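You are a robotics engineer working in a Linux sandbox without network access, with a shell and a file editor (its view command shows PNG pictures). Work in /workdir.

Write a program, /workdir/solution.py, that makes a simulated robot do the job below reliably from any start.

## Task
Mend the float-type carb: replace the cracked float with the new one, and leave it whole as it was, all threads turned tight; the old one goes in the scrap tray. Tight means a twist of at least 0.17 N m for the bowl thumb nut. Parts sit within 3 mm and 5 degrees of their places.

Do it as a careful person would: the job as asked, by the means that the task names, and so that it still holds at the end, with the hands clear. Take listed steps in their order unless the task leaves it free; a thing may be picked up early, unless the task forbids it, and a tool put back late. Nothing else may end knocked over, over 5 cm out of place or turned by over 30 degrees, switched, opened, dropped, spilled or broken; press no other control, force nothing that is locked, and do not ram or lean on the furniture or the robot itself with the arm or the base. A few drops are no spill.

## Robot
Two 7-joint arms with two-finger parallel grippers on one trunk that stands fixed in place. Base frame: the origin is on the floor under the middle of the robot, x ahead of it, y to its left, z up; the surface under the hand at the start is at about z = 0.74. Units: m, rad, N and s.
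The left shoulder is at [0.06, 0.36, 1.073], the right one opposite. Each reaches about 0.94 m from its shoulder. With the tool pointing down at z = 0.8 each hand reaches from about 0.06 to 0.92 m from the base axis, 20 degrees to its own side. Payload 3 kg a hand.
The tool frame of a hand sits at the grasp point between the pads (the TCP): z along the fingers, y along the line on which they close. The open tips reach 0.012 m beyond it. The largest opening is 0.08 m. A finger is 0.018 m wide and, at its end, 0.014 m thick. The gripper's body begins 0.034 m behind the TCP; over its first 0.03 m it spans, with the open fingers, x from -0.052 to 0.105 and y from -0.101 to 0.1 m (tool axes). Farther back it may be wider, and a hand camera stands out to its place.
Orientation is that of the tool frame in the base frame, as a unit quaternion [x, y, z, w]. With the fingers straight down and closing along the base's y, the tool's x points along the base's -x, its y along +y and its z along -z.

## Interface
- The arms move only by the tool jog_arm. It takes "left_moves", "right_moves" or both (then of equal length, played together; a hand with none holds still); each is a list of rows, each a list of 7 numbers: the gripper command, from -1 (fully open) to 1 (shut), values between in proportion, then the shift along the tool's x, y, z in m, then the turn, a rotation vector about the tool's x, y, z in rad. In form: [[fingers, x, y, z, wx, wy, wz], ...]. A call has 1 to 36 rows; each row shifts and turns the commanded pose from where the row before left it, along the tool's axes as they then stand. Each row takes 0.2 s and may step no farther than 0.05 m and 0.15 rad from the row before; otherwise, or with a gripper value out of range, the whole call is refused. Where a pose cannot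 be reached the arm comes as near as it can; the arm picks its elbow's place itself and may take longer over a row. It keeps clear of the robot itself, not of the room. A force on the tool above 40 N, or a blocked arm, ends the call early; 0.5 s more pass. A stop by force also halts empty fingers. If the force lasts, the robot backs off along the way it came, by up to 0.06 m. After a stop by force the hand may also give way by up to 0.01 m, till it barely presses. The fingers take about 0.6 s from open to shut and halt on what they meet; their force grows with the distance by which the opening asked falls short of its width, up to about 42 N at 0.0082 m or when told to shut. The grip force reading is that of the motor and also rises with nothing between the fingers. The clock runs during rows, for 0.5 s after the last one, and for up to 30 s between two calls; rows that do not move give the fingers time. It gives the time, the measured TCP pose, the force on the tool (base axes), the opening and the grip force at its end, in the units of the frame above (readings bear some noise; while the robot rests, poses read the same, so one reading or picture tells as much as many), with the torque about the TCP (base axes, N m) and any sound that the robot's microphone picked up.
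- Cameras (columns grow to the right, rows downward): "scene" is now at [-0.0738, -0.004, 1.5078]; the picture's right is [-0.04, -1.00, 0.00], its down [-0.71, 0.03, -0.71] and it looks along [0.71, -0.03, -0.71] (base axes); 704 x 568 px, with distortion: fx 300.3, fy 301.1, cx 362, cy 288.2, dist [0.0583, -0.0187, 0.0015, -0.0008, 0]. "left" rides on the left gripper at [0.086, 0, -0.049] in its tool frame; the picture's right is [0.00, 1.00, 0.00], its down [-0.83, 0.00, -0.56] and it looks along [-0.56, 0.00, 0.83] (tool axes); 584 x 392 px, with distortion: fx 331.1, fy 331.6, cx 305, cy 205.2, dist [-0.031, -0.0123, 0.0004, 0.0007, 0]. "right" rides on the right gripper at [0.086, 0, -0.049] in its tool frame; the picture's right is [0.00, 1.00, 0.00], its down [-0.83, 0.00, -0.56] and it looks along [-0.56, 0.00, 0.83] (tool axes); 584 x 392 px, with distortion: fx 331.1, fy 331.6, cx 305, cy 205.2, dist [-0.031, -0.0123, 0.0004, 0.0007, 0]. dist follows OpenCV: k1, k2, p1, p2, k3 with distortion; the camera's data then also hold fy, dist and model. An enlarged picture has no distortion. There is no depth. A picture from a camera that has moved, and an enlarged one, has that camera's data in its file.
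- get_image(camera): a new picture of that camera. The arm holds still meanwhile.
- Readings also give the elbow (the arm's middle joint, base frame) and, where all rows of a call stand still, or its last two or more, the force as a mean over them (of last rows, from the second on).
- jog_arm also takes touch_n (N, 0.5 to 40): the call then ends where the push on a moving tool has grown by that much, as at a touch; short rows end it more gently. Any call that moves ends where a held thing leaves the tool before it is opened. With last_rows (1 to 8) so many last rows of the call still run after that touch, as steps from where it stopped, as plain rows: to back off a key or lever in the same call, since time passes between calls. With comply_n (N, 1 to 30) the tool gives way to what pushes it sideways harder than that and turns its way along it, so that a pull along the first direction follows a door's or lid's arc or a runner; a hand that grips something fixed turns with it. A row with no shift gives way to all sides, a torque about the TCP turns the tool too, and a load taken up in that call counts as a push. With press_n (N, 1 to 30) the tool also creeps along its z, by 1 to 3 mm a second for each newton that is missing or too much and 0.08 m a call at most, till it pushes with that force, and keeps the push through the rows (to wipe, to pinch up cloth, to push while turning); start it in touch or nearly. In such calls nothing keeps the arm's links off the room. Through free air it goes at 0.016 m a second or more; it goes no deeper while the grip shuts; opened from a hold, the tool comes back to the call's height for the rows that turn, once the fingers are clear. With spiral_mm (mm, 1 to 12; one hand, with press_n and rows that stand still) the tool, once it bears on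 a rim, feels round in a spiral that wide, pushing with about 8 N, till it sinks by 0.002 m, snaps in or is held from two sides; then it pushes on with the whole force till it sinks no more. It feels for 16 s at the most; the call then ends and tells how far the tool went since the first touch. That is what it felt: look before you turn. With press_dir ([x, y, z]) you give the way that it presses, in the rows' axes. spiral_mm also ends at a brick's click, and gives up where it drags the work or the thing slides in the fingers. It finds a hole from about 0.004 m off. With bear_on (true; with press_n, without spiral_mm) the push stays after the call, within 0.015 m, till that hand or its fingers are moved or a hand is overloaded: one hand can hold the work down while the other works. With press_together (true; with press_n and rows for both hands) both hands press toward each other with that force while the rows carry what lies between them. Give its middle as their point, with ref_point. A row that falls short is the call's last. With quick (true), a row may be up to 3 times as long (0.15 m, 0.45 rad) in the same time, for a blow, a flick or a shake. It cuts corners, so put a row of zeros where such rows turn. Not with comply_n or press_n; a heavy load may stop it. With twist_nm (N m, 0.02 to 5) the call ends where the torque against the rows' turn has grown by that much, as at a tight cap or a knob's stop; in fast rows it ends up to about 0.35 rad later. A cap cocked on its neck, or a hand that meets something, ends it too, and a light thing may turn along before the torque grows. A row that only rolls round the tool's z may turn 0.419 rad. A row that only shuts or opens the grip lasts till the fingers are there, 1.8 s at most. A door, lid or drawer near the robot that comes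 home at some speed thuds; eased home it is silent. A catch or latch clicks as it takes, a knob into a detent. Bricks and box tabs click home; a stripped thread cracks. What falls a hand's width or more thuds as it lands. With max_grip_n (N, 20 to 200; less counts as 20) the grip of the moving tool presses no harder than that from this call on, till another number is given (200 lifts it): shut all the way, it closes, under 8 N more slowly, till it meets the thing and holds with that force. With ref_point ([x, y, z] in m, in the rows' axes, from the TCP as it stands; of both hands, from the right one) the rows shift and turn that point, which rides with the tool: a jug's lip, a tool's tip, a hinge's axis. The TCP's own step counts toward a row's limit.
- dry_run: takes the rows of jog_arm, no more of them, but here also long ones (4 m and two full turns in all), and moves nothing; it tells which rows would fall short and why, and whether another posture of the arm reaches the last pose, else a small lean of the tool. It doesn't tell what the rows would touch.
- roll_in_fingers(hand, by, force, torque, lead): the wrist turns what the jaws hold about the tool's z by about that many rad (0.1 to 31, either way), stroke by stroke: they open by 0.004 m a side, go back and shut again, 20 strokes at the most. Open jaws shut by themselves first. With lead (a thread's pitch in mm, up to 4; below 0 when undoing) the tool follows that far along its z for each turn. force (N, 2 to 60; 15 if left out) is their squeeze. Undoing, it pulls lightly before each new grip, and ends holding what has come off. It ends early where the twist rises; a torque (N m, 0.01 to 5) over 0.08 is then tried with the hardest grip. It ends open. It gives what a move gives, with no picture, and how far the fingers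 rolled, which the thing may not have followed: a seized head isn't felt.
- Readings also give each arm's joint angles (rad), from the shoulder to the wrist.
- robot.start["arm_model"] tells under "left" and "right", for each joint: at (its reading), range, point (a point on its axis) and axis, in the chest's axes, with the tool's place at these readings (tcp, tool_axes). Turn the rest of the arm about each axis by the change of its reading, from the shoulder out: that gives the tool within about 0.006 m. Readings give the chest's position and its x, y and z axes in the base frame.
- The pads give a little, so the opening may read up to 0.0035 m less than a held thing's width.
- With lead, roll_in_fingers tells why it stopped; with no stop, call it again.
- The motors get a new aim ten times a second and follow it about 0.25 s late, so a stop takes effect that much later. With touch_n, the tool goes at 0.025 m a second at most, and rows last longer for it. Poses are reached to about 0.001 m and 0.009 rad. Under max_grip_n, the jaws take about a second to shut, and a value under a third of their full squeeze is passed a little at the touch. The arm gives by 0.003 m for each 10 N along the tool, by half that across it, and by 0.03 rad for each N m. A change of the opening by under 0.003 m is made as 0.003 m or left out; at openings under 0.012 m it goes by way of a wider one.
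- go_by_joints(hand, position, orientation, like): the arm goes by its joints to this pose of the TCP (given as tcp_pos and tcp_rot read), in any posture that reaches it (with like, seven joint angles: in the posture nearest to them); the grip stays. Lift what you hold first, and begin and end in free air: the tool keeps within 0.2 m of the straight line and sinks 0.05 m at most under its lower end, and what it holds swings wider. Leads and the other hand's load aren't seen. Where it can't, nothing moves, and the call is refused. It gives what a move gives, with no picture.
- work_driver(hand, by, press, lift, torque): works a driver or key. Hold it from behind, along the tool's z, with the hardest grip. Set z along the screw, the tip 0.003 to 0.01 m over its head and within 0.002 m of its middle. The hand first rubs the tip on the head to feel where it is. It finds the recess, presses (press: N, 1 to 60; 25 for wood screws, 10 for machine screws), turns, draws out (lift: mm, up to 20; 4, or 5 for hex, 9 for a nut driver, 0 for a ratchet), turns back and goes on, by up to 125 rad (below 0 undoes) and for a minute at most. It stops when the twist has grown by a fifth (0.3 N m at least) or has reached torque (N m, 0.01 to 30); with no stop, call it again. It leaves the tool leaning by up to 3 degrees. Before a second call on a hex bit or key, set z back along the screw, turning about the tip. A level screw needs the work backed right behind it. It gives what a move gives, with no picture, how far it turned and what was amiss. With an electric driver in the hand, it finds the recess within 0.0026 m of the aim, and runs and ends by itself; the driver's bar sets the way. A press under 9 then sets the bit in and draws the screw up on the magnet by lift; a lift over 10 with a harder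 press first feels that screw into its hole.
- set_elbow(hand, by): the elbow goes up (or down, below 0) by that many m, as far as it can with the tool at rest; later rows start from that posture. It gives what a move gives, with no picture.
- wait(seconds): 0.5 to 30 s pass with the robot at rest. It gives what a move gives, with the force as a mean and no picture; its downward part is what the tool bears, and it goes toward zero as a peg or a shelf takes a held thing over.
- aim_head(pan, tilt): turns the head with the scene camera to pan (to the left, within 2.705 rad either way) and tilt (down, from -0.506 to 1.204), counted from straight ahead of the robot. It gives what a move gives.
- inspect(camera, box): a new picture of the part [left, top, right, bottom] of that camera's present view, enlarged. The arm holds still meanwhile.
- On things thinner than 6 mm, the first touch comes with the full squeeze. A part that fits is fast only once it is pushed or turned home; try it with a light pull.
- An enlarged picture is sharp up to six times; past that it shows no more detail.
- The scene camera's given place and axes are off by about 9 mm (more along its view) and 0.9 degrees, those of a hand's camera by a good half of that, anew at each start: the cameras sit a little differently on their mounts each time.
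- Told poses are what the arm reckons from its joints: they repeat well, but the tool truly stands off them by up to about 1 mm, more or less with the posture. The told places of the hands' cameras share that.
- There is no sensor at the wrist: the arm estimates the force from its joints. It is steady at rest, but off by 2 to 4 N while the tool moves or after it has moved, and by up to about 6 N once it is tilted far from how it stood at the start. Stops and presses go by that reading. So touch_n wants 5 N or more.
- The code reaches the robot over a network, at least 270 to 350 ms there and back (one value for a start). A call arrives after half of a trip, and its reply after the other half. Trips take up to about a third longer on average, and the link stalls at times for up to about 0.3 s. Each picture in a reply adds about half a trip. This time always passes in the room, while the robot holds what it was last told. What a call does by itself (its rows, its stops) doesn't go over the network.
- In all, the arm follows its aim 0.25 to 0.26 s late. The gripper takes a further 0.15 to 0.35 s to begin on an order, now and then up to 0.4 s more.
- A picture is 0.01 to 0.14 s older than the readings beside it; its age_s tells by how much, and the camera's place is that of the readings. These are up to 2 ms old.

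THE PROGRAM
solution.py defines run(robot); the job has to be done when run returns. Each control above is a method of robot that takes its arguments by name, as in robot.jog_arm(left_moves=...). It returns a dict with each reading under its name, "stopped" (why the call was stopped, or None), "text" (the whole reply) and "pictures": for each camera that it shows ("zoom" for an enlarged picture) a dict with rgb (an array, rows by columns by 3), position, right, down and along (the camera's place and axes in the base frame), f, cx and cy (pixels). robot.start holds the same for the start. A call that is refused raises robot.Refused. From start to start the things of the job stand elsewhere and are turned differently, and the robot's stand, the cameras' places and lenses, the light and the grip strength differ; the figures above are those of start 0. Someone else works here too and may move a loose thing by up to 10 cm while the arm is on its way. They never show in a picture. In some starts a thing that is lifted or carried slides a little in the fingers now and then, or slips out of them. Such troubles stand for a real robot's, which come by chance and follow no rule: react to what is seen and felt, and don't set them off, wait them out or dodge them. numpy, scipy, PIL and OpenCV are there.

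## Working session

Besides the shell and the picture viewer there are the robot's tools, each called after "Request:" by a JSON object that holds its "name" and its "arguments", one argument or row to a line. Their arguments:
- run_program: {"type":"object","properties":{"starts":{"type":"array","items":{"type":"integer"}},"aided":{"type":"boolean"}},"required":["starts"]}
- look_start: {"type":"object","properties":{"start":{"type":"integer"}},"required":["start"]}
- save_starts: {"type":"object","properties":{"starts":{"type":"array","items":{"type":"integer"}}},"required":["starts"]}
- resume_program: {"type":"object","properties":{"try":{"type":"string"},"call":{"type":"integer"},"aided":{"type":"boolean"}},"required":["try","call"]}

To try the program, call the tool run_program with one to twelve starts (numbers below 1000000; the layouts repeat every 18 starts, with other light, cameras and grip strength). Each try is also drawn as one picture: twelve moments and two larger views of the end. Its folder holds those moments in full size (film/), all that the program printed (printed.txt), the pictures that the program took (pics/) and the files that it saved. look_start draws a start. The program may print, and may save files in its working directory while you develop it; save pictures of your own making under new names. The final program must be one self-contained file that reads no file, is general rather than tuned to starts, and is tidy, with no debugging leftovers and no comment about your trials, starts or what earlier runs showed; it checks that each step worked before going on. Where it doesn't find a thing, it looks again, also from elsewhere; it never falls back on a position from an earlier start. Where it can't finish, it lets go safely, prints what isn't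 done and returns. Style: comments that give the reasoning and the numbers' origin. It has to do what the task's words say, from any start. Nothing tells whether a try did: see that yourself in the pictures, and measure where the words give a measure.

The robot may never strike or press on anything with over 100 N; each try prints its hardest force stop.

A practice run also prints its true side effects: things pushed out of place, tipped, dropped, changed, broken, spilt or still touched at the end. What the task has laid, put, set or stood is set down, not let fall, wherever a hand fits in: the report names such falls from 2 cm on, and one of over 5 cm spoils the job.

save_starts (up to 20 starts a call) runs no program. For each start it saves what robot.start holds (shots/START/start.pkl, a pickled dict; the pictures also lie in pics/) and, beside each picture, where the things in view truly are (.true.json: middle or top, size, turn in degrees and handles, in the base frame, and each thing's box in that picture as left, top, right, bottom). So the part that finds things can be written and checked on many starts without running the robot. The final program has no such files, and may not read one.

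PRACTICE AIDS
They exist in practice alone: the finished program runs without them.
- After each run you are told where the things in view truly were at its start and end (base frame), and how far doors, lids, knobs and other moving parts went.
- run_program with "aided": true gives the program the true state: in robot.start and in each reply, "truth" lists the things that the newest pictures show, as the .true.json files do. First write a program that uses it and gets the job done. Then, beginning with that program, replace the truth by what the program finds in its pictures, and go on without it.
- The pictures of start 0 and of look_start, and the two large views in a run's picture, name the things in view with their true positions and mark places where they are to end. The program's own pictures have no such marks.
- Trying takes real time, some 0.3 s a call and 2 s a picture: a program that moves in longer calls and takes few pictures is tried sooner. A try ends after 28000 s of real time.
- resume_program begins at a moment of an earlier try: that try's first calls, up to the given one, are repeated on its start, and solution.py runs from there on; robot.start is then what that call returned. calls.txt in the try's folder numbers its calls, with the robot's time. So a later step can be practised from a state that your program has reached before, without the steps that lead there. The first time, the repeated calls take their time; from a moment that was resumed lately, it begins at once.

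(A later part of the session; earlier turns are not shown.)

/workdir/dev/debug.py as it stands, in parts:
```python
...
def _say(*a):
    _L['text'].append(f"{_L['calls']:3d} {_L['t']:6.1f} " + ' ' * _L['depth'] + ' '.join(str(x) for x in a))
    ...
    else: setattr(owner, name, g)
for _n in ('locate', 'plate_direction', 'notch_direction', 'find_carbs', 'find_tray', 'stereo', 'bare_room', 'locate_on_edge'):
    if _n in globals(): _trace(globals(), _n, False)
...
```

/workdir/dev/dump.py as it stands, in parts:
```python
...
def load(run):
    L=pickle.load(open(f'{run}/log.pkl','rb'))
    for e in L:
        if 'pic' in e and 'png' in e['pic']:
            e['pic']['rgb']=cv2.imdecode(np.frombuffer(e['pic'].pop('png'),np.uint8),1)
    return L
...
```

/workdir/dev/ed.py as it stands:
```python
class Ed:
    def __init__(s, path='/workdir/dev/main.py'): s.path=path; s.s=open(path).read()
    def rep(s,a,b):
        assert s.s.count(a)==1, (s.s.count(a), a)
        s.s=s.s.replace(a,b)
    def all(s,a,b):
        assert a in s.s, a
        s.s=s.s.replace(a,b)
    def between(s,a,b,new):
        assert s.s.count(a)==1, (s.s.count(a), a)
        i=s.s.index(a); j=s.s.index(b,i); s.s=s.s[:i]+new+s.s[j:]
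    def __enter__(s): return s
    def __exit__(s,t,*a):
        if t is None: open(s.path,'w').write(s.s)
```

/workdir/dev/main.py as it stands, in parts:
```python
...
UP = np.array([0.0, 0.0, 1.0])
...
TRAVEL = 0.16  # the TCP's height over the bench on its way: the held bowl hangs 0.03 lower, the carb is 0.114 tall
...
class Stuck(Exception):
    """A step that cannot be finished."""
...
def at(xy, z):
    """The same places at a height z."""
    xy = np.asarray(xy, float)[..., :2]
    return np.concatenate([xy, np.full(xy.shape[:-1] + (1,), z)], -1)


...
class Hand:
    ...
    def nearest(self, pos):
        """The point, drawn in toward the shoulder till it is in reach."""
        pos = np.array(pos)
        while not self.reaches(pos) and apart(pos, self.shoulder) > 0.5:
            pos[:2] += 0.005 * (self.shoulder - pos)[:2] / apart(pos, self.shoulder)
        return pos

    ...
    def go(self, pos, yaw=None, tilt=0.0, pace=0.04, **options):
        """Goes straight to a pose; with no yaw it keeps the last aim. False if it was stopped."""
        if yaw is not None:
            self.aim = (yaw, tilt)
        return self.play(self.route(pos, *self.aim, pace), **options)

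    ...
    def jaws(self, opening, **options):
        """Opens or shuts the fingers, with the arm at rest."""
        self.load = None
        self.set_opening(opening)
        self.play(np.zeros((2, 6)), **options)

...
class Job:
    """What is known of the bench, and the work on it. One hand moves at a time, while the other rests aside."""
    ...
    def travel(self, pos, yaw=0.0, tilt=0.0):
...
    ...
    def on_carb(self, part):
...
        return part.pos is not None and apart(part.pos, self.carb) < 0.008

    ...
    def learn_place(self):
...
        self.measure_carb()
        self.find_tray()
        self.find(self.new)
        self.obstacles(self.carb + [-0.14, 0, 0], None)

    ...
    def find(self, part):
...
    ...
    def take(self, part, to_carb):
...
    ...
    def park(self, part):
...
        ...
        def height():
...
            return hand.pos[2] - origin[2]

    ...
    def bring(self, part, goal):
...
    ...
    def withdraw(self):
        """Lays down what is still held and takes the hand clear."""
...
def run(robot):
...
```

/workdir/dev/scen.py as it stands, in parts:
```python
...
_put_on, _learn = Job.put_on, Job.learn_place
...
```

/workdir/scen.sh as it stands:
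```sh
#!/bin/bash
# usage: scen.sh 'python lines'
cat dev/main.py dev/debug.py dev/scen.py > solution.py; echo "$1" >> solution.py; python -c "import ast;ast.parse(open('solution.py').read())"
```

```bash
        self.worker = None  # the hand that works at the carb; the other one only hands over what this one cannot reach
        self.carb = self.facing = None  # the bench under the stud, and the direction of the carb's front
        self.tray = None  # middle and turn
        self.hold = None
        self.surveys = []  # places, each with the points that stand up round it
        self.tried = []  # the tries at the present part: its place, the hand, the yaw and the tilt
        self.missed = []  # the places at which a close look did not show it
        self.tight = False

    # ------------------------------------------------ getting about

    def travel(self, pos, yaw=0.0, tilt=0.0):
        """Goes up, across and down to a pose."""
        hand, level = self.hand, self.table + TRAVEL
        # Tilted moves wind the shoulder round; it is unwound before it gets near its limit of 2.86.
        if abs(hand.joints[0]) > 2.2:
            self.rest(hand)
            hand.unwind()
        hand.rise(level)
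        if pos[2] < level - 0.003 and apart(hand.pos, pos) > 0.003:
            hand.go(at(pos, level), yaw, tilt)
        if not hand.go(pos, yaw, tilt):
            raise Stuck('the arm was blocked on its way')

    def rest(self, hand):
        """Takes a hand up and to its own side, out of the other's way and of the head's view."""
        hand.rise(self.table + TRAVEL + 0.1)
        hand.go(np.array([0.42, 0.46 * hand.side, self.table + 0.34]), 0.0)

    def use(self, hand):
        if hand is not self.hand:
            if self.hand:
                self.rest(self.hand)
            self.hand = hand
        return hand

    def over(self, place):
        """The nearest point to a place at travelling height that keeps off the taller things behind the carb."""
        offset = np.clip((place - self.carb)[:2], [-0.35, -0.36], [0.04, 0.36])
        return self.hand.nearest(at(self.carb[:2] + offset, self.table + TRAVEL))

    def look_from(self, pos, yaw=0.0):
        hand = self.hand
        self.travel(hand.nearest(pos), hand.within_turn(yaw))
        view = hand.look()
        if hand.wood is None:
            view.learn_wood(at(pos, self.table))
            hand.wood = view.wood
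        return view

    # ------------------------------------------------ where things are

    def seat(self, part):
        return self.carb + part.seat * UP

    def on_carb(self, part):
        """Whether the part is round the stud; the widest bore, a float's, is 7 mm in radius."""
        return part.pos is not None and apart(part.pos, self.carb) < 0.008

    def seated(self, part):
        return self.on_carb(part) and abs(part.pos[2] - self.seat(part)[2]) < 0.003  # the task's tolerance

    def from_tray(self, pos):
        """The distance from the tray's middle, measured square to its walls."""
        middle, turn = self.tray
        return abs(about_z(-turn).apply(pos - middle)[:2]).max()

    def in_tray(self, pos):
        return self.from_tray(pos) < TRAY_SIDE / 2 - 0.008

    def floor(self, pos):
        """The height of what a part stands on there: the bench, the carb's plate or the tray's floor."""
        x, y, _ = about_z(-self.facing).apply(pos - self.carb)
        on_plate = PLATE[0] < x < PLATE[1] and abs(y) < PLATE[2]
        return self.table + (PLATE[3] if on_plate else TRAY_FLOOR if self.in_tray(pos) else 0)

    def on_bench(self, part):
        """Whether the part is down on the bench, or on something lower than any of the other parts but the washer."""
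        return part.base[2] < self.table + 0.012 and not self.in_tray(part.middle)

    def ledges(self, part):
        """Where a part may come to rest above the floor: on the bowl, the float, the bare carb, or a loose part."""
        heights = (self.bowl.seat + 0.036, self.new.seat + self.new.height, self.bowl.seat + 0.002)
        return [self.carb + height * UP for height in heights] + [
            other.top for other in self.parts if other is not part and other.pos is not None and not self.on_carb(other)]

    # ------------------------------------------------ learning the place

    def learn_place(self):
        """Finds all that the job needs before anything is taken apart, and surveys where the parts will be laid."""
        self.measure_carb()
        self.find_tray()
        self.find(self.new)
        self.obstacles(self.carb + [-0.14, 0, 0], None)

    def find_carb(self):
        """Finds the carb with the head, picks the worker and calibrates its camera on the thumb nut."""
        for hand in self.hands:
            self.rest(hand)
        front = np.array([0.62, 0.0, self.table])  # the middle of what the hands reach; tilt 0.85 looks at it
        for pan in (0.0, 0.4, -0.4):
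            self.robot.aim_head(pan=pan, tilt=0.85)
            view = View(self.robot.inspect(camera='scene', box=[182, 150, 542, 440])['pictures']['zoom'])
            view.learn_wood(front)
            tray = find_tray(view, front, 0.45)
            for guess in find_carbs(view, front, 0.35):
                # A hand works at the stud to 0.785 from its shoulder. If both do, the one nearer the tray is taken.
                self.use(min(self.hands, key=lambda hand: max(apart(hand.shoulder, guess), 0.785)
                             + 0.001 * apart(hand.shoulder, tray[0] if tray else guess)))
                for near in find_carbs(self.look_from(guess + [-0.06, 0, 0.26]), guess, 0.08)[:1]:
                    self.nut.pos = near + self.nut.seat * UP
                    sights = self.calibrate(self.nut)
                    if sights:
                        self.worker, self.tray = self.hand, tray
                        return sights
        raise Stuck('the carb was not found')

    def calibrate(self, part):
        """Finds the hand camera's true mount by looking at a part from all round; returns the sights, or None.

        As told, the camera is off by some 5 mm, while the bores have under 1 mm of play on the stud.
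        """
        hand, sights = self.hand, []
        length = part.height * part.axis
        top = part.pos + length
        hand.set_opening(0.08)
        aside = next(hand.asides)
        for done, (half_turns, *offset) in enumerate(CALIBRATION):
            yaw = hand.side * (aside - np.pi * half_turns)
            pos = top - orientation(yaw).apply(offset)
            pos[2] = max(pos[2], self.table + 0.135)  # the fingertips stay 9 mm over the closed carb
            hand.go(hand.nearest(pos), yaw)
            # Till three sights have fixed it, the part may be off by several times the camera's error.
            view = hand.look(top, 0.045 if len(sights) < 3 else part.radius + 0.015)
            poses = [(top - length + z * MM * UP, part.axis) for z in range(-18, 19, 6)]
            sighting = locate(view, part, poses, 0.035, UPRIGHT)
            if sighting:
                sights.append((view, view.local(sighting.pos + length)))
                hand.mount, top, worst = solve_mount(sights, top)
            elif done - len(sights) >= 2:
                break
        # Two sights may be lost to glare. One that is off by five expected errors was of something else.
        hand.calibrated = len(sights) >= len(CALIBRATION) - 2 and worst < 5
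        if not hand.calibrated:
            hand.mount = np.zeros(6)
            return None
        part.pos = top - length
        return sights

    def measure_carb(self):
        """The pictures leave the height open by some mm, so the shut fingers feel for the top of the thumb nut."""
        sights, hand, nut = self.find_carb(), self.hand, self.nut
        hand.jaws(0)
        hand.go(nut.top + (TIP + 0.007) * UP)
        if not hand.touch_down(0.025):
            raise Stuck('the thumb nut was not felt where it was seen')
        hand.mount, top, _ = solve_mount(sights, at(nut.pos, hand.pos[2] - TIP))
        self.table = top[2] - nut.height - nut.seat
        self.carb = at(top, self.table)
        hand.set_opening(0.08)
        self.facing = plate_direction(self.look_from(self.carb + [-0.02, 0, 0.24]), self.carb)
        for part in (nut, self.washer, self.bowl, self.old):
            part.pos, part.heading = self.seat(part), self.key_direction

    @property
    def key_direction(self):
        """The key stands at the carb's rear."""
        return self.facing + np.pi

    # ------------------------------------------------ looking for things

    def viewpoints(self, last):
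        """Places and yaws to look from: near the last known place, then over the bench, also behind the carb.

        From 0.26 up the camera sees a patch over 0.3 wide, so these views overlap.
        """
        if last is not None:
            yield self.over(last), 0.0
            yield self.over(last) + [-0.12, 0, 0.1], 0.0
        for x, y, yaw in ((-0.1, 0, 0), (-0.06, 0.16, 0), (-0.06, -0.16, 0), (-0.03, 0, np.pi),
                          (-0.28, 0.15, 0), (-0.28, -0.15, 0), (-0.15, 0.36, 0), (-0.15, -0.36, 0)):
            yield self.carb + [x, y, 0.26], yaw

    def find_tray(self):
        """Finds the tray, and measures it again from straight above if it was first seen from aside."""
        for pos, yaw in self.viewpoints(self.tray[0] if self.tray else None):
            for _ in range(2):
                tray = find_tray(self.look_from(pos + [-0.02, 0, 0.02], yaw), at(pos, self.table), 0.3)
                if tray is None:
                    break
                self.tray = tray
                pos, yaw = self.over(tray[0]), 0.0
                if apart(self.hand.pos, pos) < 0.05:
                    return
        raise Stuck('the scrap tray was not found')

    def find(self, part):
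        """Looks for a part where it was last, and then everywhere, and notes its pose."""
        if not self.hand.calibrated:
            self.use(self.worker)
        on_stud = (self.spot_on_stud(part, aside) for aside in (0.0, 0.8, 1.6))
        on_floor = (self.spot(part, pos, yaw) for pos, yaw in self.viewpoints(part.pos))
        on_top = (self.spot_on_top(part, ledge) for ledge in self.ledges(part))
        near_stud = part.pos is not None and apart(part.pos, self.carb) < 0.03
        if not any(chain(on_stud, on_top, on_floor) if near_stud else
                   chain(islice(on_floor, 3), on_top, on_floor, on_stud)):
            raise Stuck(f'the {part.name} was not found')

    def spot_on_stud(self, part, aside):
        """Whether the part is on the stud, at any height from its seat up. The camera looks past the key's side."""
        hand = self.use(self.worker)
        self.travel(self.carb + TRAVEL * UP, hand.within_turn(self.facing + aside * hand.side))
        view = hand.look(self.seat(part) + part.height * UP, part.radius + 0.02)
        heights = np.arange(part.seat, max(part.guided, part.seat + 0.02) + 0.003, 0.002)
        # With only the height to choose, a chance fit is unlikely, and less of the outline is enough.
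        sighting = best_of((fit(view, part, self.carb + z * UP, ON_STUD) for z in heights), 0.4)
        if sighting:
            part.pos, part.axis = sighting.pos, UP
            if part is self.new:
                part.heading = notch_direction(view, part, sighting.pos)
        return sighting is not None

    def spot(self, part, pos, yaw):
        """Whether the part is to be seen on the floor from a viewpoint."""
        view = self.look_from(pos, yaw)

        def unhidden(cells):
            """Leaves out the carb, and what the line of sight meets behind its bowl, 0.085 up."""
            share = (0.085 - part.height) / (view.eye[2] - self.table - part.height)
            return (apart(cells + share * (view.eye[:2] - cells), self.carb) > 0.02) & (apart(cells, self.carb) > 0.02)

        def on_floor(guess):
            """Moves a guess along its line of sight, from the bench up to the plate or the tray's floor."""
            ray = view.eye - guess - part.height * UP
            return guess + ray * (self.floor(guess + ray * 0.005 / ray[2]) - self.table) / ray[2]

        middle = at(view.eye + view.axes[:, 2] * (self.table - view.eye[2]) / view.axes[2, 2], self.table)
        standing = best_of(fit(view, part, on_floor(guess), STANDING)
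                           for guess in guesses(view, part, middle, 0.27, unhidden))
        # A part that still stands where it was left needs no closer look.
        as_left = part.pos is not None and part.upright and not part.disturbed
        if standing and as_left and apart(standing.pos, part.pos) < 0.006:
            part.pos = standing.pos
            return True
        places = [standing.pos] if standing else []
        places += [on_floor(place) for place in patches(view, part, middle, 0.27, unhidden)]
        return self.identify(part, places, max(part.radius, 0.012))

    def spot_on_top(self, part, ledge):
        self.use(self.worker)
        self.travel(self.over(ledge) + [-0.02, 0, 0.04])
        return self.identify(part, [ledge], 0.03)

    def identify(self, part, places, radius):
        """Whether the part lies near one of these places, in any pose.

        Two looks from 0.07 apart have to agree: their lines of sight to 2 mm, and their axes to 16 degrees. That
        gives the height too, and rules out a look-alike, such as a printed picture of the part.
        """
        hand, yaw, firsts = self.hand, self.hand.aim[0], []
        for place in places:
            view = hand.look(place + part.waist * UP, part.radius + radius)
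            sighting = locate(view, part, resting_poses(part, place), radius, LOOSE)
            if sighting:
                firsts.append((sighting, place, view.eye))
                if sighting.edges > 0.6:
                    break
        for first, place, eye in sorted(firsts, key=lambda found: -found[0].edges)[:2]:
            seen = first.pos + part.waist * first.axis
            for aside in np.copysign(0.07, (seen - eye)[1]) * np.array([1, -1]):
                self.travel(self.over(seen + [0, aside, 0]), yaw)
                view = hand.look(seen, part.radius + 0.015)
                second = locate(view, part, resting_poses(part, at(seen, place[2])), 0.012, LOOSE)
                if second is None or (first.edges + second.edges) / 2 < 0.56 or np.linalg.norm(view.eye - eye) < 0.04:
                    continue
                middle, miss = crossing([eye, view.eye], [seen, second.pos + part.waist * second.axis])
                agreement = first.axis @ second.axis
                agreed = miss < 0.002 and (abs(agreement) if part.reversible else agreement) > np.cos(np.radians(16))
                if agreed and self.note_pose(part, middle, first.axis + np.sign(agreement) * second.axis):
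                    return True
        return False

    def note_pose(self, part, middle, axis):
        """Notes a pose if a part can lie so: borne by something, and not inside the tray's wall.

        Two looks give the axis to about 0.08 rad and the height to 4 mm; less than that is taken as error.
        """
        axis = axis / np.copysign(np.linalg.norm(axis), axis[2] if part.reversible else 1)
        axis = UP if axis[2] > np.cos(0.08) else axis
        lowest = middle[2] - part.depth(axis)
        gap = lowest - self.floor(middle)
        borne = gap < 0.01 or any(apart(middle, ledge) < 0.04 for ledge in self.ledges(part))
        if lowest < self.table - 0.004 or not borne or abs(self.from_tray(middle) - TRAY_SIDE / 2) < 0.007:
            return False
        part.axis, part.disturbed = axis, False
        part.pos = middle - part.waist * axis - (gap if abs(gap) < 0.004 else 0) * UP
        return True

    def look_closely(self, part):
        view = self.hand.look(part.pos + part.height * part.axis, part.radius + 0.015)
        return view, locate(view, part, [(part.pos, part.axis)], 0.012, STANDING)

    def measure(self, part):
        """Notes the part's exact place and turn; False if it is gone."""
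        view, sighting = self.look_closely(part)
        if sighting:
            part.pos = sighting.pos
            if part is self.new:
                part.heading = notch_direction(view, part, part.pos)
        return sighting is not None

    # ------------------------------------------------ what is in the way

    def known_shapes(self, without):
        """Points on the carb, the tray and the parts, 4 mm apart."""
        lines = [rectangle(-0.034, 0.034, 0.029, z) for z in (0.02, 0.04, 0.056)]  # body, with flanges and levers
        lines += [[(x, -0.045, 0.045), (x, 0.036, 0.045)] for x in (-0.004, 0.004)]  # fuel inlet and side screw
        lines += [[(0, 0, 0.06), (0, 0, STUD_TIP)], [(-0.02, 0, 0.06), (-0.02, 0, KEY_TOP)]]  # stud and key
        lines += [[(x, -PLATE[2], PLATE[3]), (x, PLATE[2], PLATE[3])] for x in np.linspace(*PLATE[:2], 12)]
        carb = [polyline(line, 0.004)[0] for line in lines] + [circle(0.029) + 0.06 * UP]  # the bowl's seat
        carb += [circle(0.005, 8) + [x, y, 0.012] for x, y in product((-0.031, 0.031), (-0.049, 0.049))]  # bolts
        half = TRAY_SIDE / 2
        walls = [polyline(rectangle(-half, half, half, z), 0.004)[0] for z in (TRAY_RIM / 2, TRAY_RIM)]
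        shapes = [self.carb + about_z(self.facing).apply(np.concatenate(carb)),
                  self.tray[0] + about_z(self.tray[1]).apply(np.concatenate(walls))]
        shapes += [part.pos + frame_of(part.axis).apply(circle(part.radius) + z * UP) for part in self.parts
                   if part is not without and part.pos is not None for z in np.linspace(0, part.height, 3)]
        return np.concatenate(shapes)

    def survey(self, around):
        """Points on the things near a place that are no part of the job, from two pictures 0.04 apart."""
        side = self.hand.side
        pos = self.hand.nearest(at(around, self.table + 0.24) + [-0.04, -0.02 * side, 0])
        first, second = [self.look_from(pos + [0, 0.04 * side * i, 0]) for i in (0, 1)][::side]
        cloud = stereo(first, second, self.table)
        # The job's own things are cut out, as their shapes are known better and the parts will move. So is all on the
        # line of sight to a part, because a mirror image in it seems to lie at another depth.
        parts = [part for part in self.parts if part.pos is not None]
        for middle, radius in [(p.pos, p.radius + 0.012) for p in parts] + [(self.carb, 0.06), (self.tray[0], 0.08)]:
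            cloud = cloud[apart(cloud, middle) > radius]
        for part in parts:
            share = (first.eye[2] - part.middle[2]) / (first.eye[2] - cloud[:, 2:])
            cloud = cloud[apart(first.eye + share * (cloud - first.eye), part.middle) > part.radius]
        self.surveys.append((around, cloud))
        return cloud

    def obstacles(self, around, without):
        """Points on all that rises above a place and stands near it. A survey serves for 0.1 round its middle."""
        cloud = next((cloud for place, cloud in self.surveys if apart(place, around) < 0.1), None)
        points = np.concatenate([self.survey(around) if cloud is None else cloud, self.known_shapes(without)])
        return points[points[:, 2] > around[2] + 0.002]

E
cat > 5.py <<'E'
    # ------------------------------------------------ taking parts

    def mounting_yaw(self, heading):
        """The worker's yaw that turns a part, held at that heading from the tool's yaw, toward the key; or None."""
        return self.worker.within_turn(self.key_direction - heading)

    def fit_to_mount(self, hand, part, yaw, tilt):
        """Whether a grasp can take the part straight to its seat. A finger must not sit on the float's notch."""
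        heading = part.heading - yaw
        return hand is self.worker and part.upright and tilt == 0 and (
            part is not self.new or abs(np.sin(heading)) < 0.75 and self.mounting_yaw(heading) is not None)

    def reaches_tray(self, hand):
        return hand.reaches(self.tray[0] + (TRAY_FLOOR + self.old.grip) * UP)

    def tries_at(self, part):
        """The hands, yaws and tilts that have failed to take the part from where it still lies."""
        return [pose for place, *pose in self.tried if apart(place, part.pos) < 0.005]

    def repeats(self, part, hand, yaw, tilt):
        return sum(h is hand and t == tilt and abs(wrap(y - yaw)) < 0.3 for h, y, t in self.tries_at(part))

    def choose_grasp(self, part, to_carb):
        """The best hand, yaw and tilt to take a part with, or None if it is hemmed in.

        Costs rank what matters: room for the hand (5) before one more turning over (3), a pose that has failed (2), a
        second grasp on the way (0.5), and a change of hands (0.2).
        """
        points, options = self.obstacles(part.base, part), []
        # A tipped part is taken across its axis, so the yaws are lined up with that.
        yaws = np.radians(np.arange(-230, 221, 10) + np.degrees(np.arctan2(part.axis[1], part.axis[0])) % 10)
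        for hand, tilt, yaw in product(self.hands, (0.0, 0.35, -0.35, 0.7, *TILTS), yaws):
            pos, rot = grasp_point(part, yaw, tilt), orientation(yaw, tilt)
            axis = rot.inv().apply(part.axis)
            if not hand.yaws[0] <= yaw <= hand.yaws[1] or abs(axis[1]) > 0.2 or not hand.reaches(pos, rot):
                continue
            room = clearance(points, pos, rot, part.opening)
            if room < -0.001:
                continue
            cost = np.interp(room, [0, 0.004, 0.02], [5, 0.8, 0]) + 0.02 * abs(yaw) + 3 * abs(axis[1])
            cost += (2 if part.upright else 0.3) * abs(tilt) + 3 * best_release(part, axis)[0]
            cost += 2 * self.repeats(part, hand, yaw, tilt) + 0.2 * (hand is not self.hand)
            if to_carb:
                cost += 0.5 * (not self.fit_to_mount(hand, part, yaw, tilt))
            elif part is self.old:
                cost += 0.5 * (not self.reaches_tray(hand))
            options.append((cost, hand, pos, yaw, tilt))
        for _, hand, pos, yaw, tilt in sorted(options, key=lambda option: option[0]):
            if tilt == 0 or hand.can_go(pos, yaw, tilt):
                return hand, yaw, tilt
        return None

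    def rake(self, part):
        """Draws a part 0.03 out of a tight spot, under the shut fingertips: the pads grip it better than the bench."""
        hand, points, top = self.hand, self.obstacles(part.base, part), part.top
        low = points[points[:, 2] < top[2] + 0.01]
        shares = np.linspace(0, 1, 4)[:, None]
        options = []
        for way in circle(0.03, 12):
            free = [apart(low, top + shift).min(initial=0.06) - part.radius for shift in shares[1:] * way]
            if min(free) < -0.002 or not hand.reaches(top + way):
                continue
            # Both fingers may bear on the part, or only one: its end is 0.014 thick.
            for yaw, tilt, aside in product(np.arange(*hand.yaws, 0.2), (0.0, 0.4, *TILTS), (0, -0.012, 0.012)):
                rot = orientation(yaw, tilt)
                pos = top - rot.apply([-0.009 * np.sign(tilt), aside, TIP])
                if not hand.reaches(pos, rot) or clearance(points, pos, rot, 0) <= 0:
                    continue
                room = min(clearance(points, pos + shift, rot, 0) for shift in shares * way)
                merit = min(room, 0.006) + 0.1 * (free[-1] - abs(aside)) - 0.002 * abs(tilt)
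                if room > 0:
                    options.append((merit - 0.01 * self.repeats(part, hand, yaw, tilt), way, pos, yaw, tilt))
        for _, way, pos, yaw, tilt in sorted(options, key=lambda option: -option[0]):
            if hand.can_go(pos, yaw, tilt):
                self.tried.append((part.pos, hand, yaw, tilt))
                hand.set_opening(0)
                self.travel(at(pos, self.table + TRAVEL), yaw, tilt)
                if hand.feel_to(pos + 0.004 * UP) and hand.touch_down(0.012):
                    hand.play(hand.route(hand.pos + way, yaw, tilt, 0.004), press_n=4,
                              press_dir=hand.rot.inv().apply(-UP).tolist())
                    part.disturbed = True
                hand.rise(self.table + TRAVEL)
                hand.set_opening(0.06)
                return

    def close_on(self, part):
        """Shuts the fingers with their full 42 N, and notes how the part sits in them; False if they missed it."""
        hand = self.hand
        hand.jaws(0, max_grip_n=42)
        if not hand.holds(part):
            hand.jaws(part.opening)
            part.disturbed = True
            return False
        # The jaws centre the part along the closing line and square it to them.
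        middle, axis = orientation(*hand.aim).inv().apply([part.middle - hand.pos, part.axis]) * [1, 0, 1]
        self.hold = Hold(middle, axis / np.linalg.norm(axis), part.heading - hand.yaw)
        hand.load = part
        return True

    def take(self, part, to_carb):
        """One try at picking a part up from where it lies."""
        if part is self.new and part.upright:
            self.travel(self.over(part.pos))
            self.measure(part)
        grasp = self.choose_grasp(part, to_carb)
        if grasp is None or len(self.tries_at(part)) % 4 == 3:  # after three failed grasps, it is shifted
            self.tried.append((part.pos, None, 0.0, 0.0))
            if part.base[2] < self.table + 0.012:
                self.rake(part)
            return False
        hand, yaw, tilt = grasp
        self.use(hand)
        if not hand.calibrated:
            self.look_from(at(part.pos, self.table + 0.24))
            if not self.calibrate(part):
                return False
        hand.set_opening(part.opening)
        self.travel(at(grasp_point(part, yaw, tilt), self.table + TRAVEL), yaw, tilt)

        # Someone may move the part while the arm is on its way, so it is looked at from above and again from 12 mm.
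        # If it was found anew where such a look had missed it, it is only hidden from here, and is taken unseen.
        hidden = any(apart(place, part.pos) < 0.003 for place in self.missed)
        if not hidden and not self.measure(part):
            self.missed.append(part.pos)
            return False
        self.tried.append((part.pos, hand, yaw, tilt))
        pos = grasp_point(part, yaw, tilt)
        if not hand.feel_to(at(pos, part.top[2] + finger_depth(tilt) + 0.012)):
            return False
        if not hidden:
            _, sighting = self.look_closely(part)
            if sighting is None or apart(sighting.pos, part.pos) > 0.002:
                self.missed.append(self.tried.pop()[0])
                return False
        if not hand.feel_to(pos + 0.003 * UP):
            return False
        if part is self.washer:
            # It is only 4 mm thick, so the fingertips feel for the floor and shut 1 mm over it.
            touched = hand.touch_down(0.006)
            hand.settle((hand.pos if touched else pos) + MM * UP)
        else:
            hand.go(pos)
        return self.close_on(part)

    def grip_on_stud(self, part, yaw):
        hand = self.use(self.worker)
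        pos = at(self.carb, part.pos[2] + part.grip)
        hand.set_opening(part.opening)
        self.travel(at(pos, self.table + TRAVEL), yaw)
        if not hand.feel_to(pos + 0.002 * UP):
            return False
        hand.go(pos)
        return self.close_on(part)

    def take_off(self, part):
        """One try at lifting a part off the stud. One that binds is let go, well before the 20 N at which it slides."""
        hand = self.worker
        if not self.grip_on_stud(part, hand.yaws[0] if part is self.nut else 0.0):
            return False
        if part is self.nut and not self.unscrew():
            return False
        if not hand.go(at(self.carb, self.table + STUD_TIP + part.grip + 0.006), touch_n=15):
            hand.jaws(part.opening)
            return False
        return True

    # ------------------------------------------------ leaving parts

    def release_point(self, part, place, yaw, tilt):
        """Where the TCP is when the held part touches a level place."""
        middle, axis = orientation(yaw, tilt).apply([self.hold.middle, self.hold.axis])
        return place + part.depth(axis) * UP - middle

    def set_down(self, part, place, yaw, tilt=0.0):
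        """Lowers the held part onto a level place and lets go only once it bears there."""
        hand, pos = self.hand, self.release_point(part, place, yaw, tilt)
        self.travel(at(pos, self.table + TRAVEL), yaw, tilt)
        hand.feel_to(pos + 0.008 * UP)
        # A part can slide down by no more than the 18 mm that the fingers overlap it; a higher touch is another thing.
        if not hand.touch_down(0.016) or hand.pos[2] - pos[2] > 0.018:
            return False
        part.disturbed = not part.upright or abs(hand.pos[2] - pos[2]) > 0.003
        part.pos, part.axis, part.heading = place, UP, hand.yaw + self.hold.heading
        hand.jaws(part.width + 0.008)
        return True

    def park(self, part):
        """Sets the held part down, as upright as it can, on bare bench in front of the carb."""
        hand = self.hand
        users = [hand, self.worker if part is not self.old else self.hands[0]]
        quarters, tilt = best_release(part, self.hold.axis)
        tilts = {tilt, *(TILTS if quarters else [0.0])}  # there has to be room for the next grasp as well

        def roomy(place, yaw):
            return all(clearance(points, self.release_point(part, place, yaw, t), orientation(yaw, t), part.opening)
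                       > 0.015 for t in tilts)

        # At 0.13 from the stud the gripper's body, 0.1 to either side, is clear of the carb at any yaw.
        for x, y in ((-0.13, 0), (-0.22, 0.1), (-0.22, -0.1), (-0.13, 0), (-0.28, 0)):
            wanted = self.carb + [x, y, 0]
            self.travel(at(wanted, self.table + TRAVEL) + [-0.02, 0, 0])
            cells = grid(wanted, 0.2, 0.002)
            room = bare_room(hand.look(), cells, self.table, 0.002)
            # An open finger takes up 0.022 beside the part. A place where taking it has just failed is not used again.
            places = at(cells[::4, ::4][room[::4, ::4] > part.radius + 0.022], self.table)
            places = [place for place in places[np.argsort(apart(places, wanted))]
                      if apart(place, wanted) < 0.16 and all(user.reaches(place + part.grip * UP) for user in users)
                      and all(apart(place, before) > 0.04 for before, *_ in self.tried[-2:])]
            points = self.obstacles(wanted, part)
            for yaw in hand.side * np.array([0.0, -0.8, 0.8, -1.6, -2.4, -3.1]):
                place = next((place for place in places if roomy(place, yaw)), None)
                if place is not None and all(hand.can_go(self.release_point(part, place, yaw, t), yaw, t)
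                                             for t in tilts if t):
                    if self.set_down(part, place, yaw, tilt):
                        return
                    break
        raise Stuck(f'no free place was found for the {part.name}')

    def scrap(self, part):
        """Sets the held part down in the middle of the tray, at the yaw that leaves the fingers the most room."""
        hand = self.hand
        for _ in range(3):
            self.find_tray()
            if not self.reaches_tray(hand):
                break
            place = self.tray[0] + TRAY_FLOOR * UP
            points = self.obstacles(place, part)
            yaw = max(np.arange(*hand.yaws, 0.1), key=lambda y: min(
                clearance(points, place + part.grip * UP, orientation(y), part.width + 0.008), 0.012) - 0.001 * abs(y))
            if self.set_down(part, place, yaw):
                return
        self.park(part)

    def put_on(self, part):
        """Lowers the held part over the stud to its seat. If it will not go, it is parked to be gripped afresh."""
        hand = self.hand
        # The nut needs the wrist's whole turn ahead of it; the other parts go back turned as they were.
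        yaw = hand.yaws[1] if part is self.nut else self.mounting_yaw(self.hold.heading) or 0.0
        origin = self.release_point(part, self.carb, yaw, 0.0)

        def height():
            """That of the part's foot over the bench."""
            return hand.pos[2] - origin[2]

        self.travel(origin + (STUD_TIP + 0.015) * UP, yaw)
        hand.feel_to(origin + (STUD_TIP + 0.005) * UP)
        hand.settle(origin + (STUD_TIP + 0.005) * UP)
        # The nut sinks only 1.5 mm onto its thread. The others sink 11 mm or more past whatever they could catch on.
        goal, slack = (THREAD_START, 0.001) if part is self.nut else (part.seat, 0.005)
        for _ in range(3):
            hand.touch_down(height() - goal + 0.004, TOUCH)
            if height() < goal + slack:
                break
            if part is self.new and height() < KEY_TOP + 0.004:
                self.feel_for_key(origin[2] + KEY_TOP - 0.006)
            else:
                hand.play(np.zeros((2, 6)), press_n=TOUCH, spiral_mm=2.5)
        if height() > goal + 0.005 or part is self.nut and not self.screw_on():
            hand.go(at(hand.pos, origin[2] + STUD_TIP + 0.008), touch_n=15)
            self.park(part)
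        else:
            part.pos = self.seat(part)
            hand.jaws(part.width + 0.01)

    def feel_for_key(self, sunk):
        """Turns the float to and fro under a light push, ever wider, till the hand has sunk to that height."""
        hand, start = self.hand, self.hand.yaw
        for tenths in (*range(1, 4), *range(4, -8, -1), *range(-8, 9)):
            if hand.pos[2] < sunk:
                break
            hand.roll(hand.yaw - start - tenths / 10, pace=0.025, press_n=6)

    def key_error(self):
        return wrap(self.new.heading - self.key_direction)

    def trim(self):
        """Turns the seated float to the middle of its play on the key, which is no more than 0.12 rad each way."""
        if self.grip_on_stud(self.new, 0.0):
            self.hand.roll(np.clip(self.key_error(), -0.12, 0.12), pace=0.02)
            self.hand.jaws(self.new.width + 0.01)

    # ------------------------------------------------ the thread

    def comes_away(self):
        """Pulls at the held nut; True if it follows. The arm gives 3 mm for 10 N, so 4 mm are a light pull."""
        hand = self.hand
        before = hand.pos[2]
        hand.play([[0, 0, -0.002, 0, 0, 0]] * 2)
        free = hand.pos[2] - before > 0.0015
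        if not free:
            hand.play([[0, 0, 0.004, 0, 0, 0]])
        return free

    def grip_anew(self, yaw, z):
        """Lets go of the nut, turns back to a yaw and grips it again."""
        hand = self.hand
        hand.jaws(self.nut.width + 0.011)
        hand.roll(hand.yaw - yaw)
        hand.go(at(self.carb, z))
        hand.jaws(0)
        return hand.holds(self.nut)

    def unscrew(self):
        """Undoes the held nut; its 6.5 turns of thread take 9 strokes. Near the end it is never let go untried."""
        hand, nut = self.hand, self.nut
        low, high = hand.yaws
        for stroke in range(12):
            if stroke and not self.grip_anew(low, nut.pos[2] + nut.grip):
                break
            before = hand.yaw
            hand.roll(before - high, PITCH)
            nut.pos = nut.pos + PITCH * (hand.yaw - before) / (2 * np.pi) * UP
            if nut.pos[2] > self.table + STUD_TIP - 0.004 and self.comes_away() and hand.holds(nut):
                hand.load = nut
                return True
        hand.jaws(nut.width + 0.011)
        return False

    def screw_on(self):
        """Starts the held nut on its thread and runs it down; False if the thread would not catch."""
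        hand, nut = self.hand, self.nut
        low, high = hand.yaws
        for _ in range(3):
            hand.roll(hand.yaw - low, PITCH, press_n=5)
            if not self.comes_away():
                break
            hand.roll(hand.yaw - high)
            hand.touch_down(0.008, TOUCH)
        else:
            return False
        # The torque reading wanders by 0.2 N m, so a stop counts only where the strokes add up to the seat's depth.
        height = self.table + THREAD_START - 0.5 * PITCH
        for _ in range(14):
            self.grip_anew(high, max(height, self.seat(nut)[2]) + nut.grip)
            before = hand.yaw
            ran = hand.roll(before - low, PITCH, twist_nm=0.25)
            height -= PITCH * (before - hand.yaw) / (2 * np.pi)
            if not ran and height < self.seat(nut)[2] + 0.0015:
                break
        return True

    def tighten(self):
        """Turns the nut till the pads slip on it, and then tests it.

        At 42 N on the nut's 12 mm radius they slip at 0.3 to 0.4 N m, which is safely over the 0.17 asked for and
        spares the thread. The nut counts as tight only if a twist of 0.22 N m then comes up with hardly any turning.
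        """
        hand = self.worker
        if self.grip_on_stud(self.nut, np.mean(hand.yaws) + 1.2):
            hand.load = None
            hand.roll(1.2, pace=0.15)
            reply = hand.call('roll_in_fingers', hand=hand.name, by=3.0, force=42, torque=0.22, lead=PITCH / MM)
            self.tight = bool(reply['stopped']) and abs(reply['fingers rolled']) < 0.6
            hand.jaws(self.nut.width + 0.011)

    # ------------------------------------------------ the steps

    def move(self, part, goal):
        """One try at taking a part and bringing it to its goal, or at least to a better place and pose."""
        if not (self.take_off(part) if self.on_carb(part) else self.take(part, goal == 'carb')):
            return
        hand = self.hand
        if goal == 'tray' and part.upright and hand.aim[1] == 0 and self.reaches_tray(hand):
            self.scrap(part)
        elif goal == 'carb' and not self.on_carb(part) and self.fit_to_mount(hand, part, *hand.aim):
            self.put_on(part)
        else:
            self.park(part)

    def arrived(self, part, goal):
        if goal == 'tray' and not self.on_carb(part):
            self.find_tray()  # it is loose too, and may have been moved since it was last seen
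        return {'carb': self.seated(part), 'tray': self.in_tray(part.middle), 'bench': self.on_bench(part)}[goal]

    def bring(self, part, goal):
        """Brings a part to the 'bench', the 'tray' or the 'carb', and returns only when it has been seen there."""
        self.tried, self.missed = [], []
        # Righting a part and handing it over take up to five tries; the rest is for slips and misses.
        for attempt in range(20):
            if attempt % 5 == 4:
                self.surveys = []  # they may be out of date, or hold a false point that bars the best grasp
            if attempt or not self.on_carb(part):
                self.find(part)
            try:
                if not self.arrived(part, goal):
                    self.move(part, goal)
                elif goal == 'carb' and part is self.new and abs(self.key_error()) > np.radians(2.5):
                    self.trim()  # to half of the 5 degrees that the task allows
                elif goal == 'carb' and part is self.nut and not self.tight:
                    self.tighten()
                else:
                    return
            except Dropped:
                print(f'The {part.name} slipped out of the fingers.')
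                part.pos, part.axis, part.disturbed = at(self.hand.pos, self.table), UP, True
                self.hand.set_opening(0.06)
        raise Stuck(f'the {part.name} could not be brought to the {goal}')

    def withdraw(self):
        """Lays down what is still held and takes the hand clear."""
        hand = self.hand
        if hand is None:
            return
        if hand.load:
            with suppress(Stuck, Dropped, self.robot.Refused):
                self.park(hand.load)
        if hand.load:
            # With no bare place in sight, the part is still lowered by touch, so that it does not fall.
            hand.load = None
            hand.rise(self.table + TRAVEL)
            hand.feel_to(at(self.carb, hand.pos[2]) + [-0.15, 0, 0])
            hand.touch_down(hand.pos[2] - self.table)
        hand.jaws(max(hand.width + 0.008, 0.03))
        self.rest(hand)


def run(robot):
    job = Job(robot)
    steps = [(job.nut, 'bench'), (job.washer, 'bench'), (job.bowl, 'bench'), (job.old, 'tray'),
             (job.new, 'carb'), (job.bowl, 'carb'), (job.washer, 'carb'), (job.nut, 'carb')]
    try:
        job.learn_place()
        while steps:
            job.bring(*steps[0])
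            del steps[0]
        print('The new float is in, the thumb nut is tight and the cracked float lies in the scrap tray.')
    except (Stuck, robot.Refused) as trouble:
        print(f'Stopped: {trouble}. Not done:', ', '.join(f'{part.name} to the {goal}' for part, goal in steps))
    finally:
        job.withdraw()
E
cat 1.py 2.py 3.py 4.py 5.py > ../main.py; cd ..; wc main.py; awk 'length>120{print FILENAME":"FNR": "length}' main.py; python -m pyflakes main.py 2>&1 | head; python - <<'E'
import ast,difflib
def norm(f):
    t=ast.parse(open(f).read()); out={}
    def strip(n):
        if n.body and isinstance(n.body[0],ast.Expr) and isinstance(getattr(n.body[0],'value',None),ast.Constant): n.body=n.body[1:] or [ast.Pass()]
    for n in t.body:
        if isinstance(n,ast.ClassDef):
            for m in n.body:
                if isinstance(m,ast.FunctionDef):
                    for k in ast.walk(m):
                        if isinstance(k,ast.FunctionDef): strip(k)
                    out[n.name+'.'+m.name]=ast.unparse(m)
        elif isinstance(n,ast.FunctionDef):
            for k in ast.walk(n):
                if isinstance(k,ast.FunctionDef): strip(k)
            out[n.name]=ast.unparse(n)
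    return out
a,b=norm('main_035.py'),norm('main.py')
print('gone',set(a)-set(b)); print('new',set(b)-set(a))
print('changed',[k for k in a if k in b and a[k]!=b[k]])
E
```

```text
 1647 11043 84209 main.py
main.py:950: 121
python3.13: No module named pyflakes
gone set()
new {'Hand.unwrapped', 'Job.arrived', 'Job.survey', 'Job.on_bench', 'Part.top', 'Job.key_direction', 'Job.repeats', 'Job.tries_at', 'Job.reaches_tray', 'Job.ledges', 'Job.seated'}
changed ['Part.__post_init__', 'make_parts', 'fit', 'notch_direction', 'find_tray', 'grasp_point', 'Hand.yaw', 'Hand.within_turn', 'Hand.feel_to', 'solve_mount', 'Job.__init__', 'Job.measure_carb', 'Job.over', 'Job.spot_on_stud', 'Job.spot', 'Job.identify', 'Job.note_pose', 'Job.spot_on_top', 'Job.find', 'Job.known_shapes', 'Job.obstacles', 'Job.mounting_yaw', 'Job.choose_grasp', 'Job.rake', 'Job.fit_to_mount', 'Job.measure', 'Job.close_on', 'Job.take', 'Job.grip_on_stud', 'Job.take_off', 'Job.set_down', 'Job.park', 'Job.scrap', 'Job.put_on', 'Job.key_error', 'Job.screw_on', 'Job.move', 'Job.bring', 'run']
```

```bash
cd /workdir/dev; python - <<'E'
from ed import Ed
with Ed() as e:
    e.rep("""        return [self.carb + height * UP for height in heights] + [
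            other.top for other in self.parts if other is not part and other.pos is not None and not self.on_carb(other)]
""","""        loose = [other for other in self.parts if other.pos is not None and not self.on_carb(other)]
        return [self.carb + height * UP for height in heights] + [other.top for other in loose if other is not part]
""")
    e.rep("sees a patch over 0.3 wide","sees a patch about 0.5 wide")
    e.rep("One that binds is let go, well before the 20 N at which it slides.","One that binds is let go before it slides, as it does at 20 N.")
    e.rep('''        """Undoes the held nut; its 6.5 turns of thread take 9 strokes. Near the end it is never let go untried."""
''','''        """Undoes the held nut, whose 6.5 turns of thread take 9 strokes; True once it is off and in the fingers.

        Over the last 4 mm each stroke ends with a pull, so that a nut that is already free is not let go.
        """
''')
    e.rep('''        """Whether the part is on the stud, at any height from its seat up. The camera looks past the key's side."""
''','''        """Whether the part is on the stud, at any height. Seen from the rear, the tube does not hide the notch."""
''')
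    e.rep("""        self.lens = dict(start['pictures'][name])
""","""        # The camera's data at the start, from which its place follows at any pose of the tool.
        self.lens = dict(start['pictures'][name])
""")
    i=e.s.index("def run(robot):\n")
    e.s=e.s[:i]+'''def run(robot):
    job = Job(robot)
    steps = [('take the thumb nut off', job.nut, 'bench'),
             ('take the washer off', job.washer, 'bench'),
             ('take the bowl off', job.bowl, 'bench'),
             ('lay the cracked float in the scrap tray', job.old, 'tray'),
             ('fit the new float', job.new, 'carb'),
             ('put the bowl back', job.bowl, 'carb'),
             ('put the washer back', job.washer, 'carb'),
             ('screw the thumb nut on tight', job.nut, 'carb')]
    try:
        job.learn_place()
        while steps:
            job.bring(*steps[0][1:])
            del steps[0]
        print('The new float is in, the thumb nut is tight and the cracked float lies in the scrap tray.')
    except Exception as trouble:  # whatever ends the work, a held part still has to be laid down
        print(f'Stopped: {trouble!r}. Not done:', '; '.join(words for words, _, _ in steps))
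    job.withdraw()
'''
E
awk 'length>120{print FILENAME":"FNR": "length}' main.py
python - <<'E'
import pickle,glob,numpy as np
es=[]
for f in sorted(glob.glob('/workdir/runs/03[45]*/views.pkl')):
    d=pickle.load(open(f,'rb'))
    for v in d['views']:
        if v['pic']['f']>400: continue
        for name,args,r in v['uses']:
            if name=='fit' and r:
                ts=[np.array(t['centre'][:2]) for t in v['truth'].values()]
                if min(np.linalg.norm(t-r['pos'][:2]) for t in ts)>0.07 and np.linalg.norm(d['carb'][:2]-r['pos'][:2])>0.1: es.append(r['edges'])
print(len(es),np.percentile(es,[10,50,90,99]).round(2))
E
sed -i "s/'stereo', 'bare_room'/'stereo', 'bare_room'/" debug.py; grep -n "notch\b" debug.py scen.py | head
```

```text
174 [0.17 0.25 0.41 0.48]
```

```bash
cd /workdir/dev; python - <<'E'
from ed import Ed
with Ed() as e:
    e.rep("or None; wood grain alone fits about a third of one.","or None; wood grain alone fits under half of one.")
E
cat >> scen.py <<'E'
def _lay(off, plan):
    """Lays parts at given places (functions of the job and the part), then has them brought to the bench."""
    def learn_place(self):
        _learn(self)
        for n in off: self.bring(getattr(self, n), 'bench')
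        for name, spot in plan:
            part = getattr(self, name); self.tried, self.missed = [], []
            for attempt in range(6):
                self.find(part)
                try:
                    if not self.take(part, True): continue
                    if self.hand is not self.worker or not part.upright: self.park(part); continue
                    pos = self.hand.nearest(spot(self) + (part.grip + 0.015) * UP); _say('SABOTAGE', name, pos)
                    hand = self.hand; self.travel(at(pos, self.table + TRAVEL), 0.0); hand.go(pos, touch_n=8); hand.jaws(part.opening)
                    break
                except Dropped: part.pos, part.axis, part.disturbed = at(self.hand.pos, self.table), UP, True
            part.pos, part.axis, part.disturbed = at(self.hand.pos, self.table), UP, True
            try: self.bring(part, 'bench'); _say('RECOVERED', part.pos)
            except Stuck as e: _say('STUCK', e); print('STUCK', name, e); break
        raise Stuck('scenario over')
    Job.learn_place = learn_place
def _atop(name, dx=0.002): return lambda job: getattr(job, name).top + [dx, 0.001, 0]
def _in_tray(job): return job.tray[0] + [0.01, 0.01, 0.02]
E
cd ..; ./scen.sh "_lay(('nut','washer','bowl'), [('washer',_atop('nut')),('washer',_atop('new',0.004)),('washer',_atop('bowl',0.012)),('nut',_atop('new',0.003)),('nut',_in_tray),('washer',_in_tray),('new',_atop('nut',0.0))])"
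```

```text
(no output)
```

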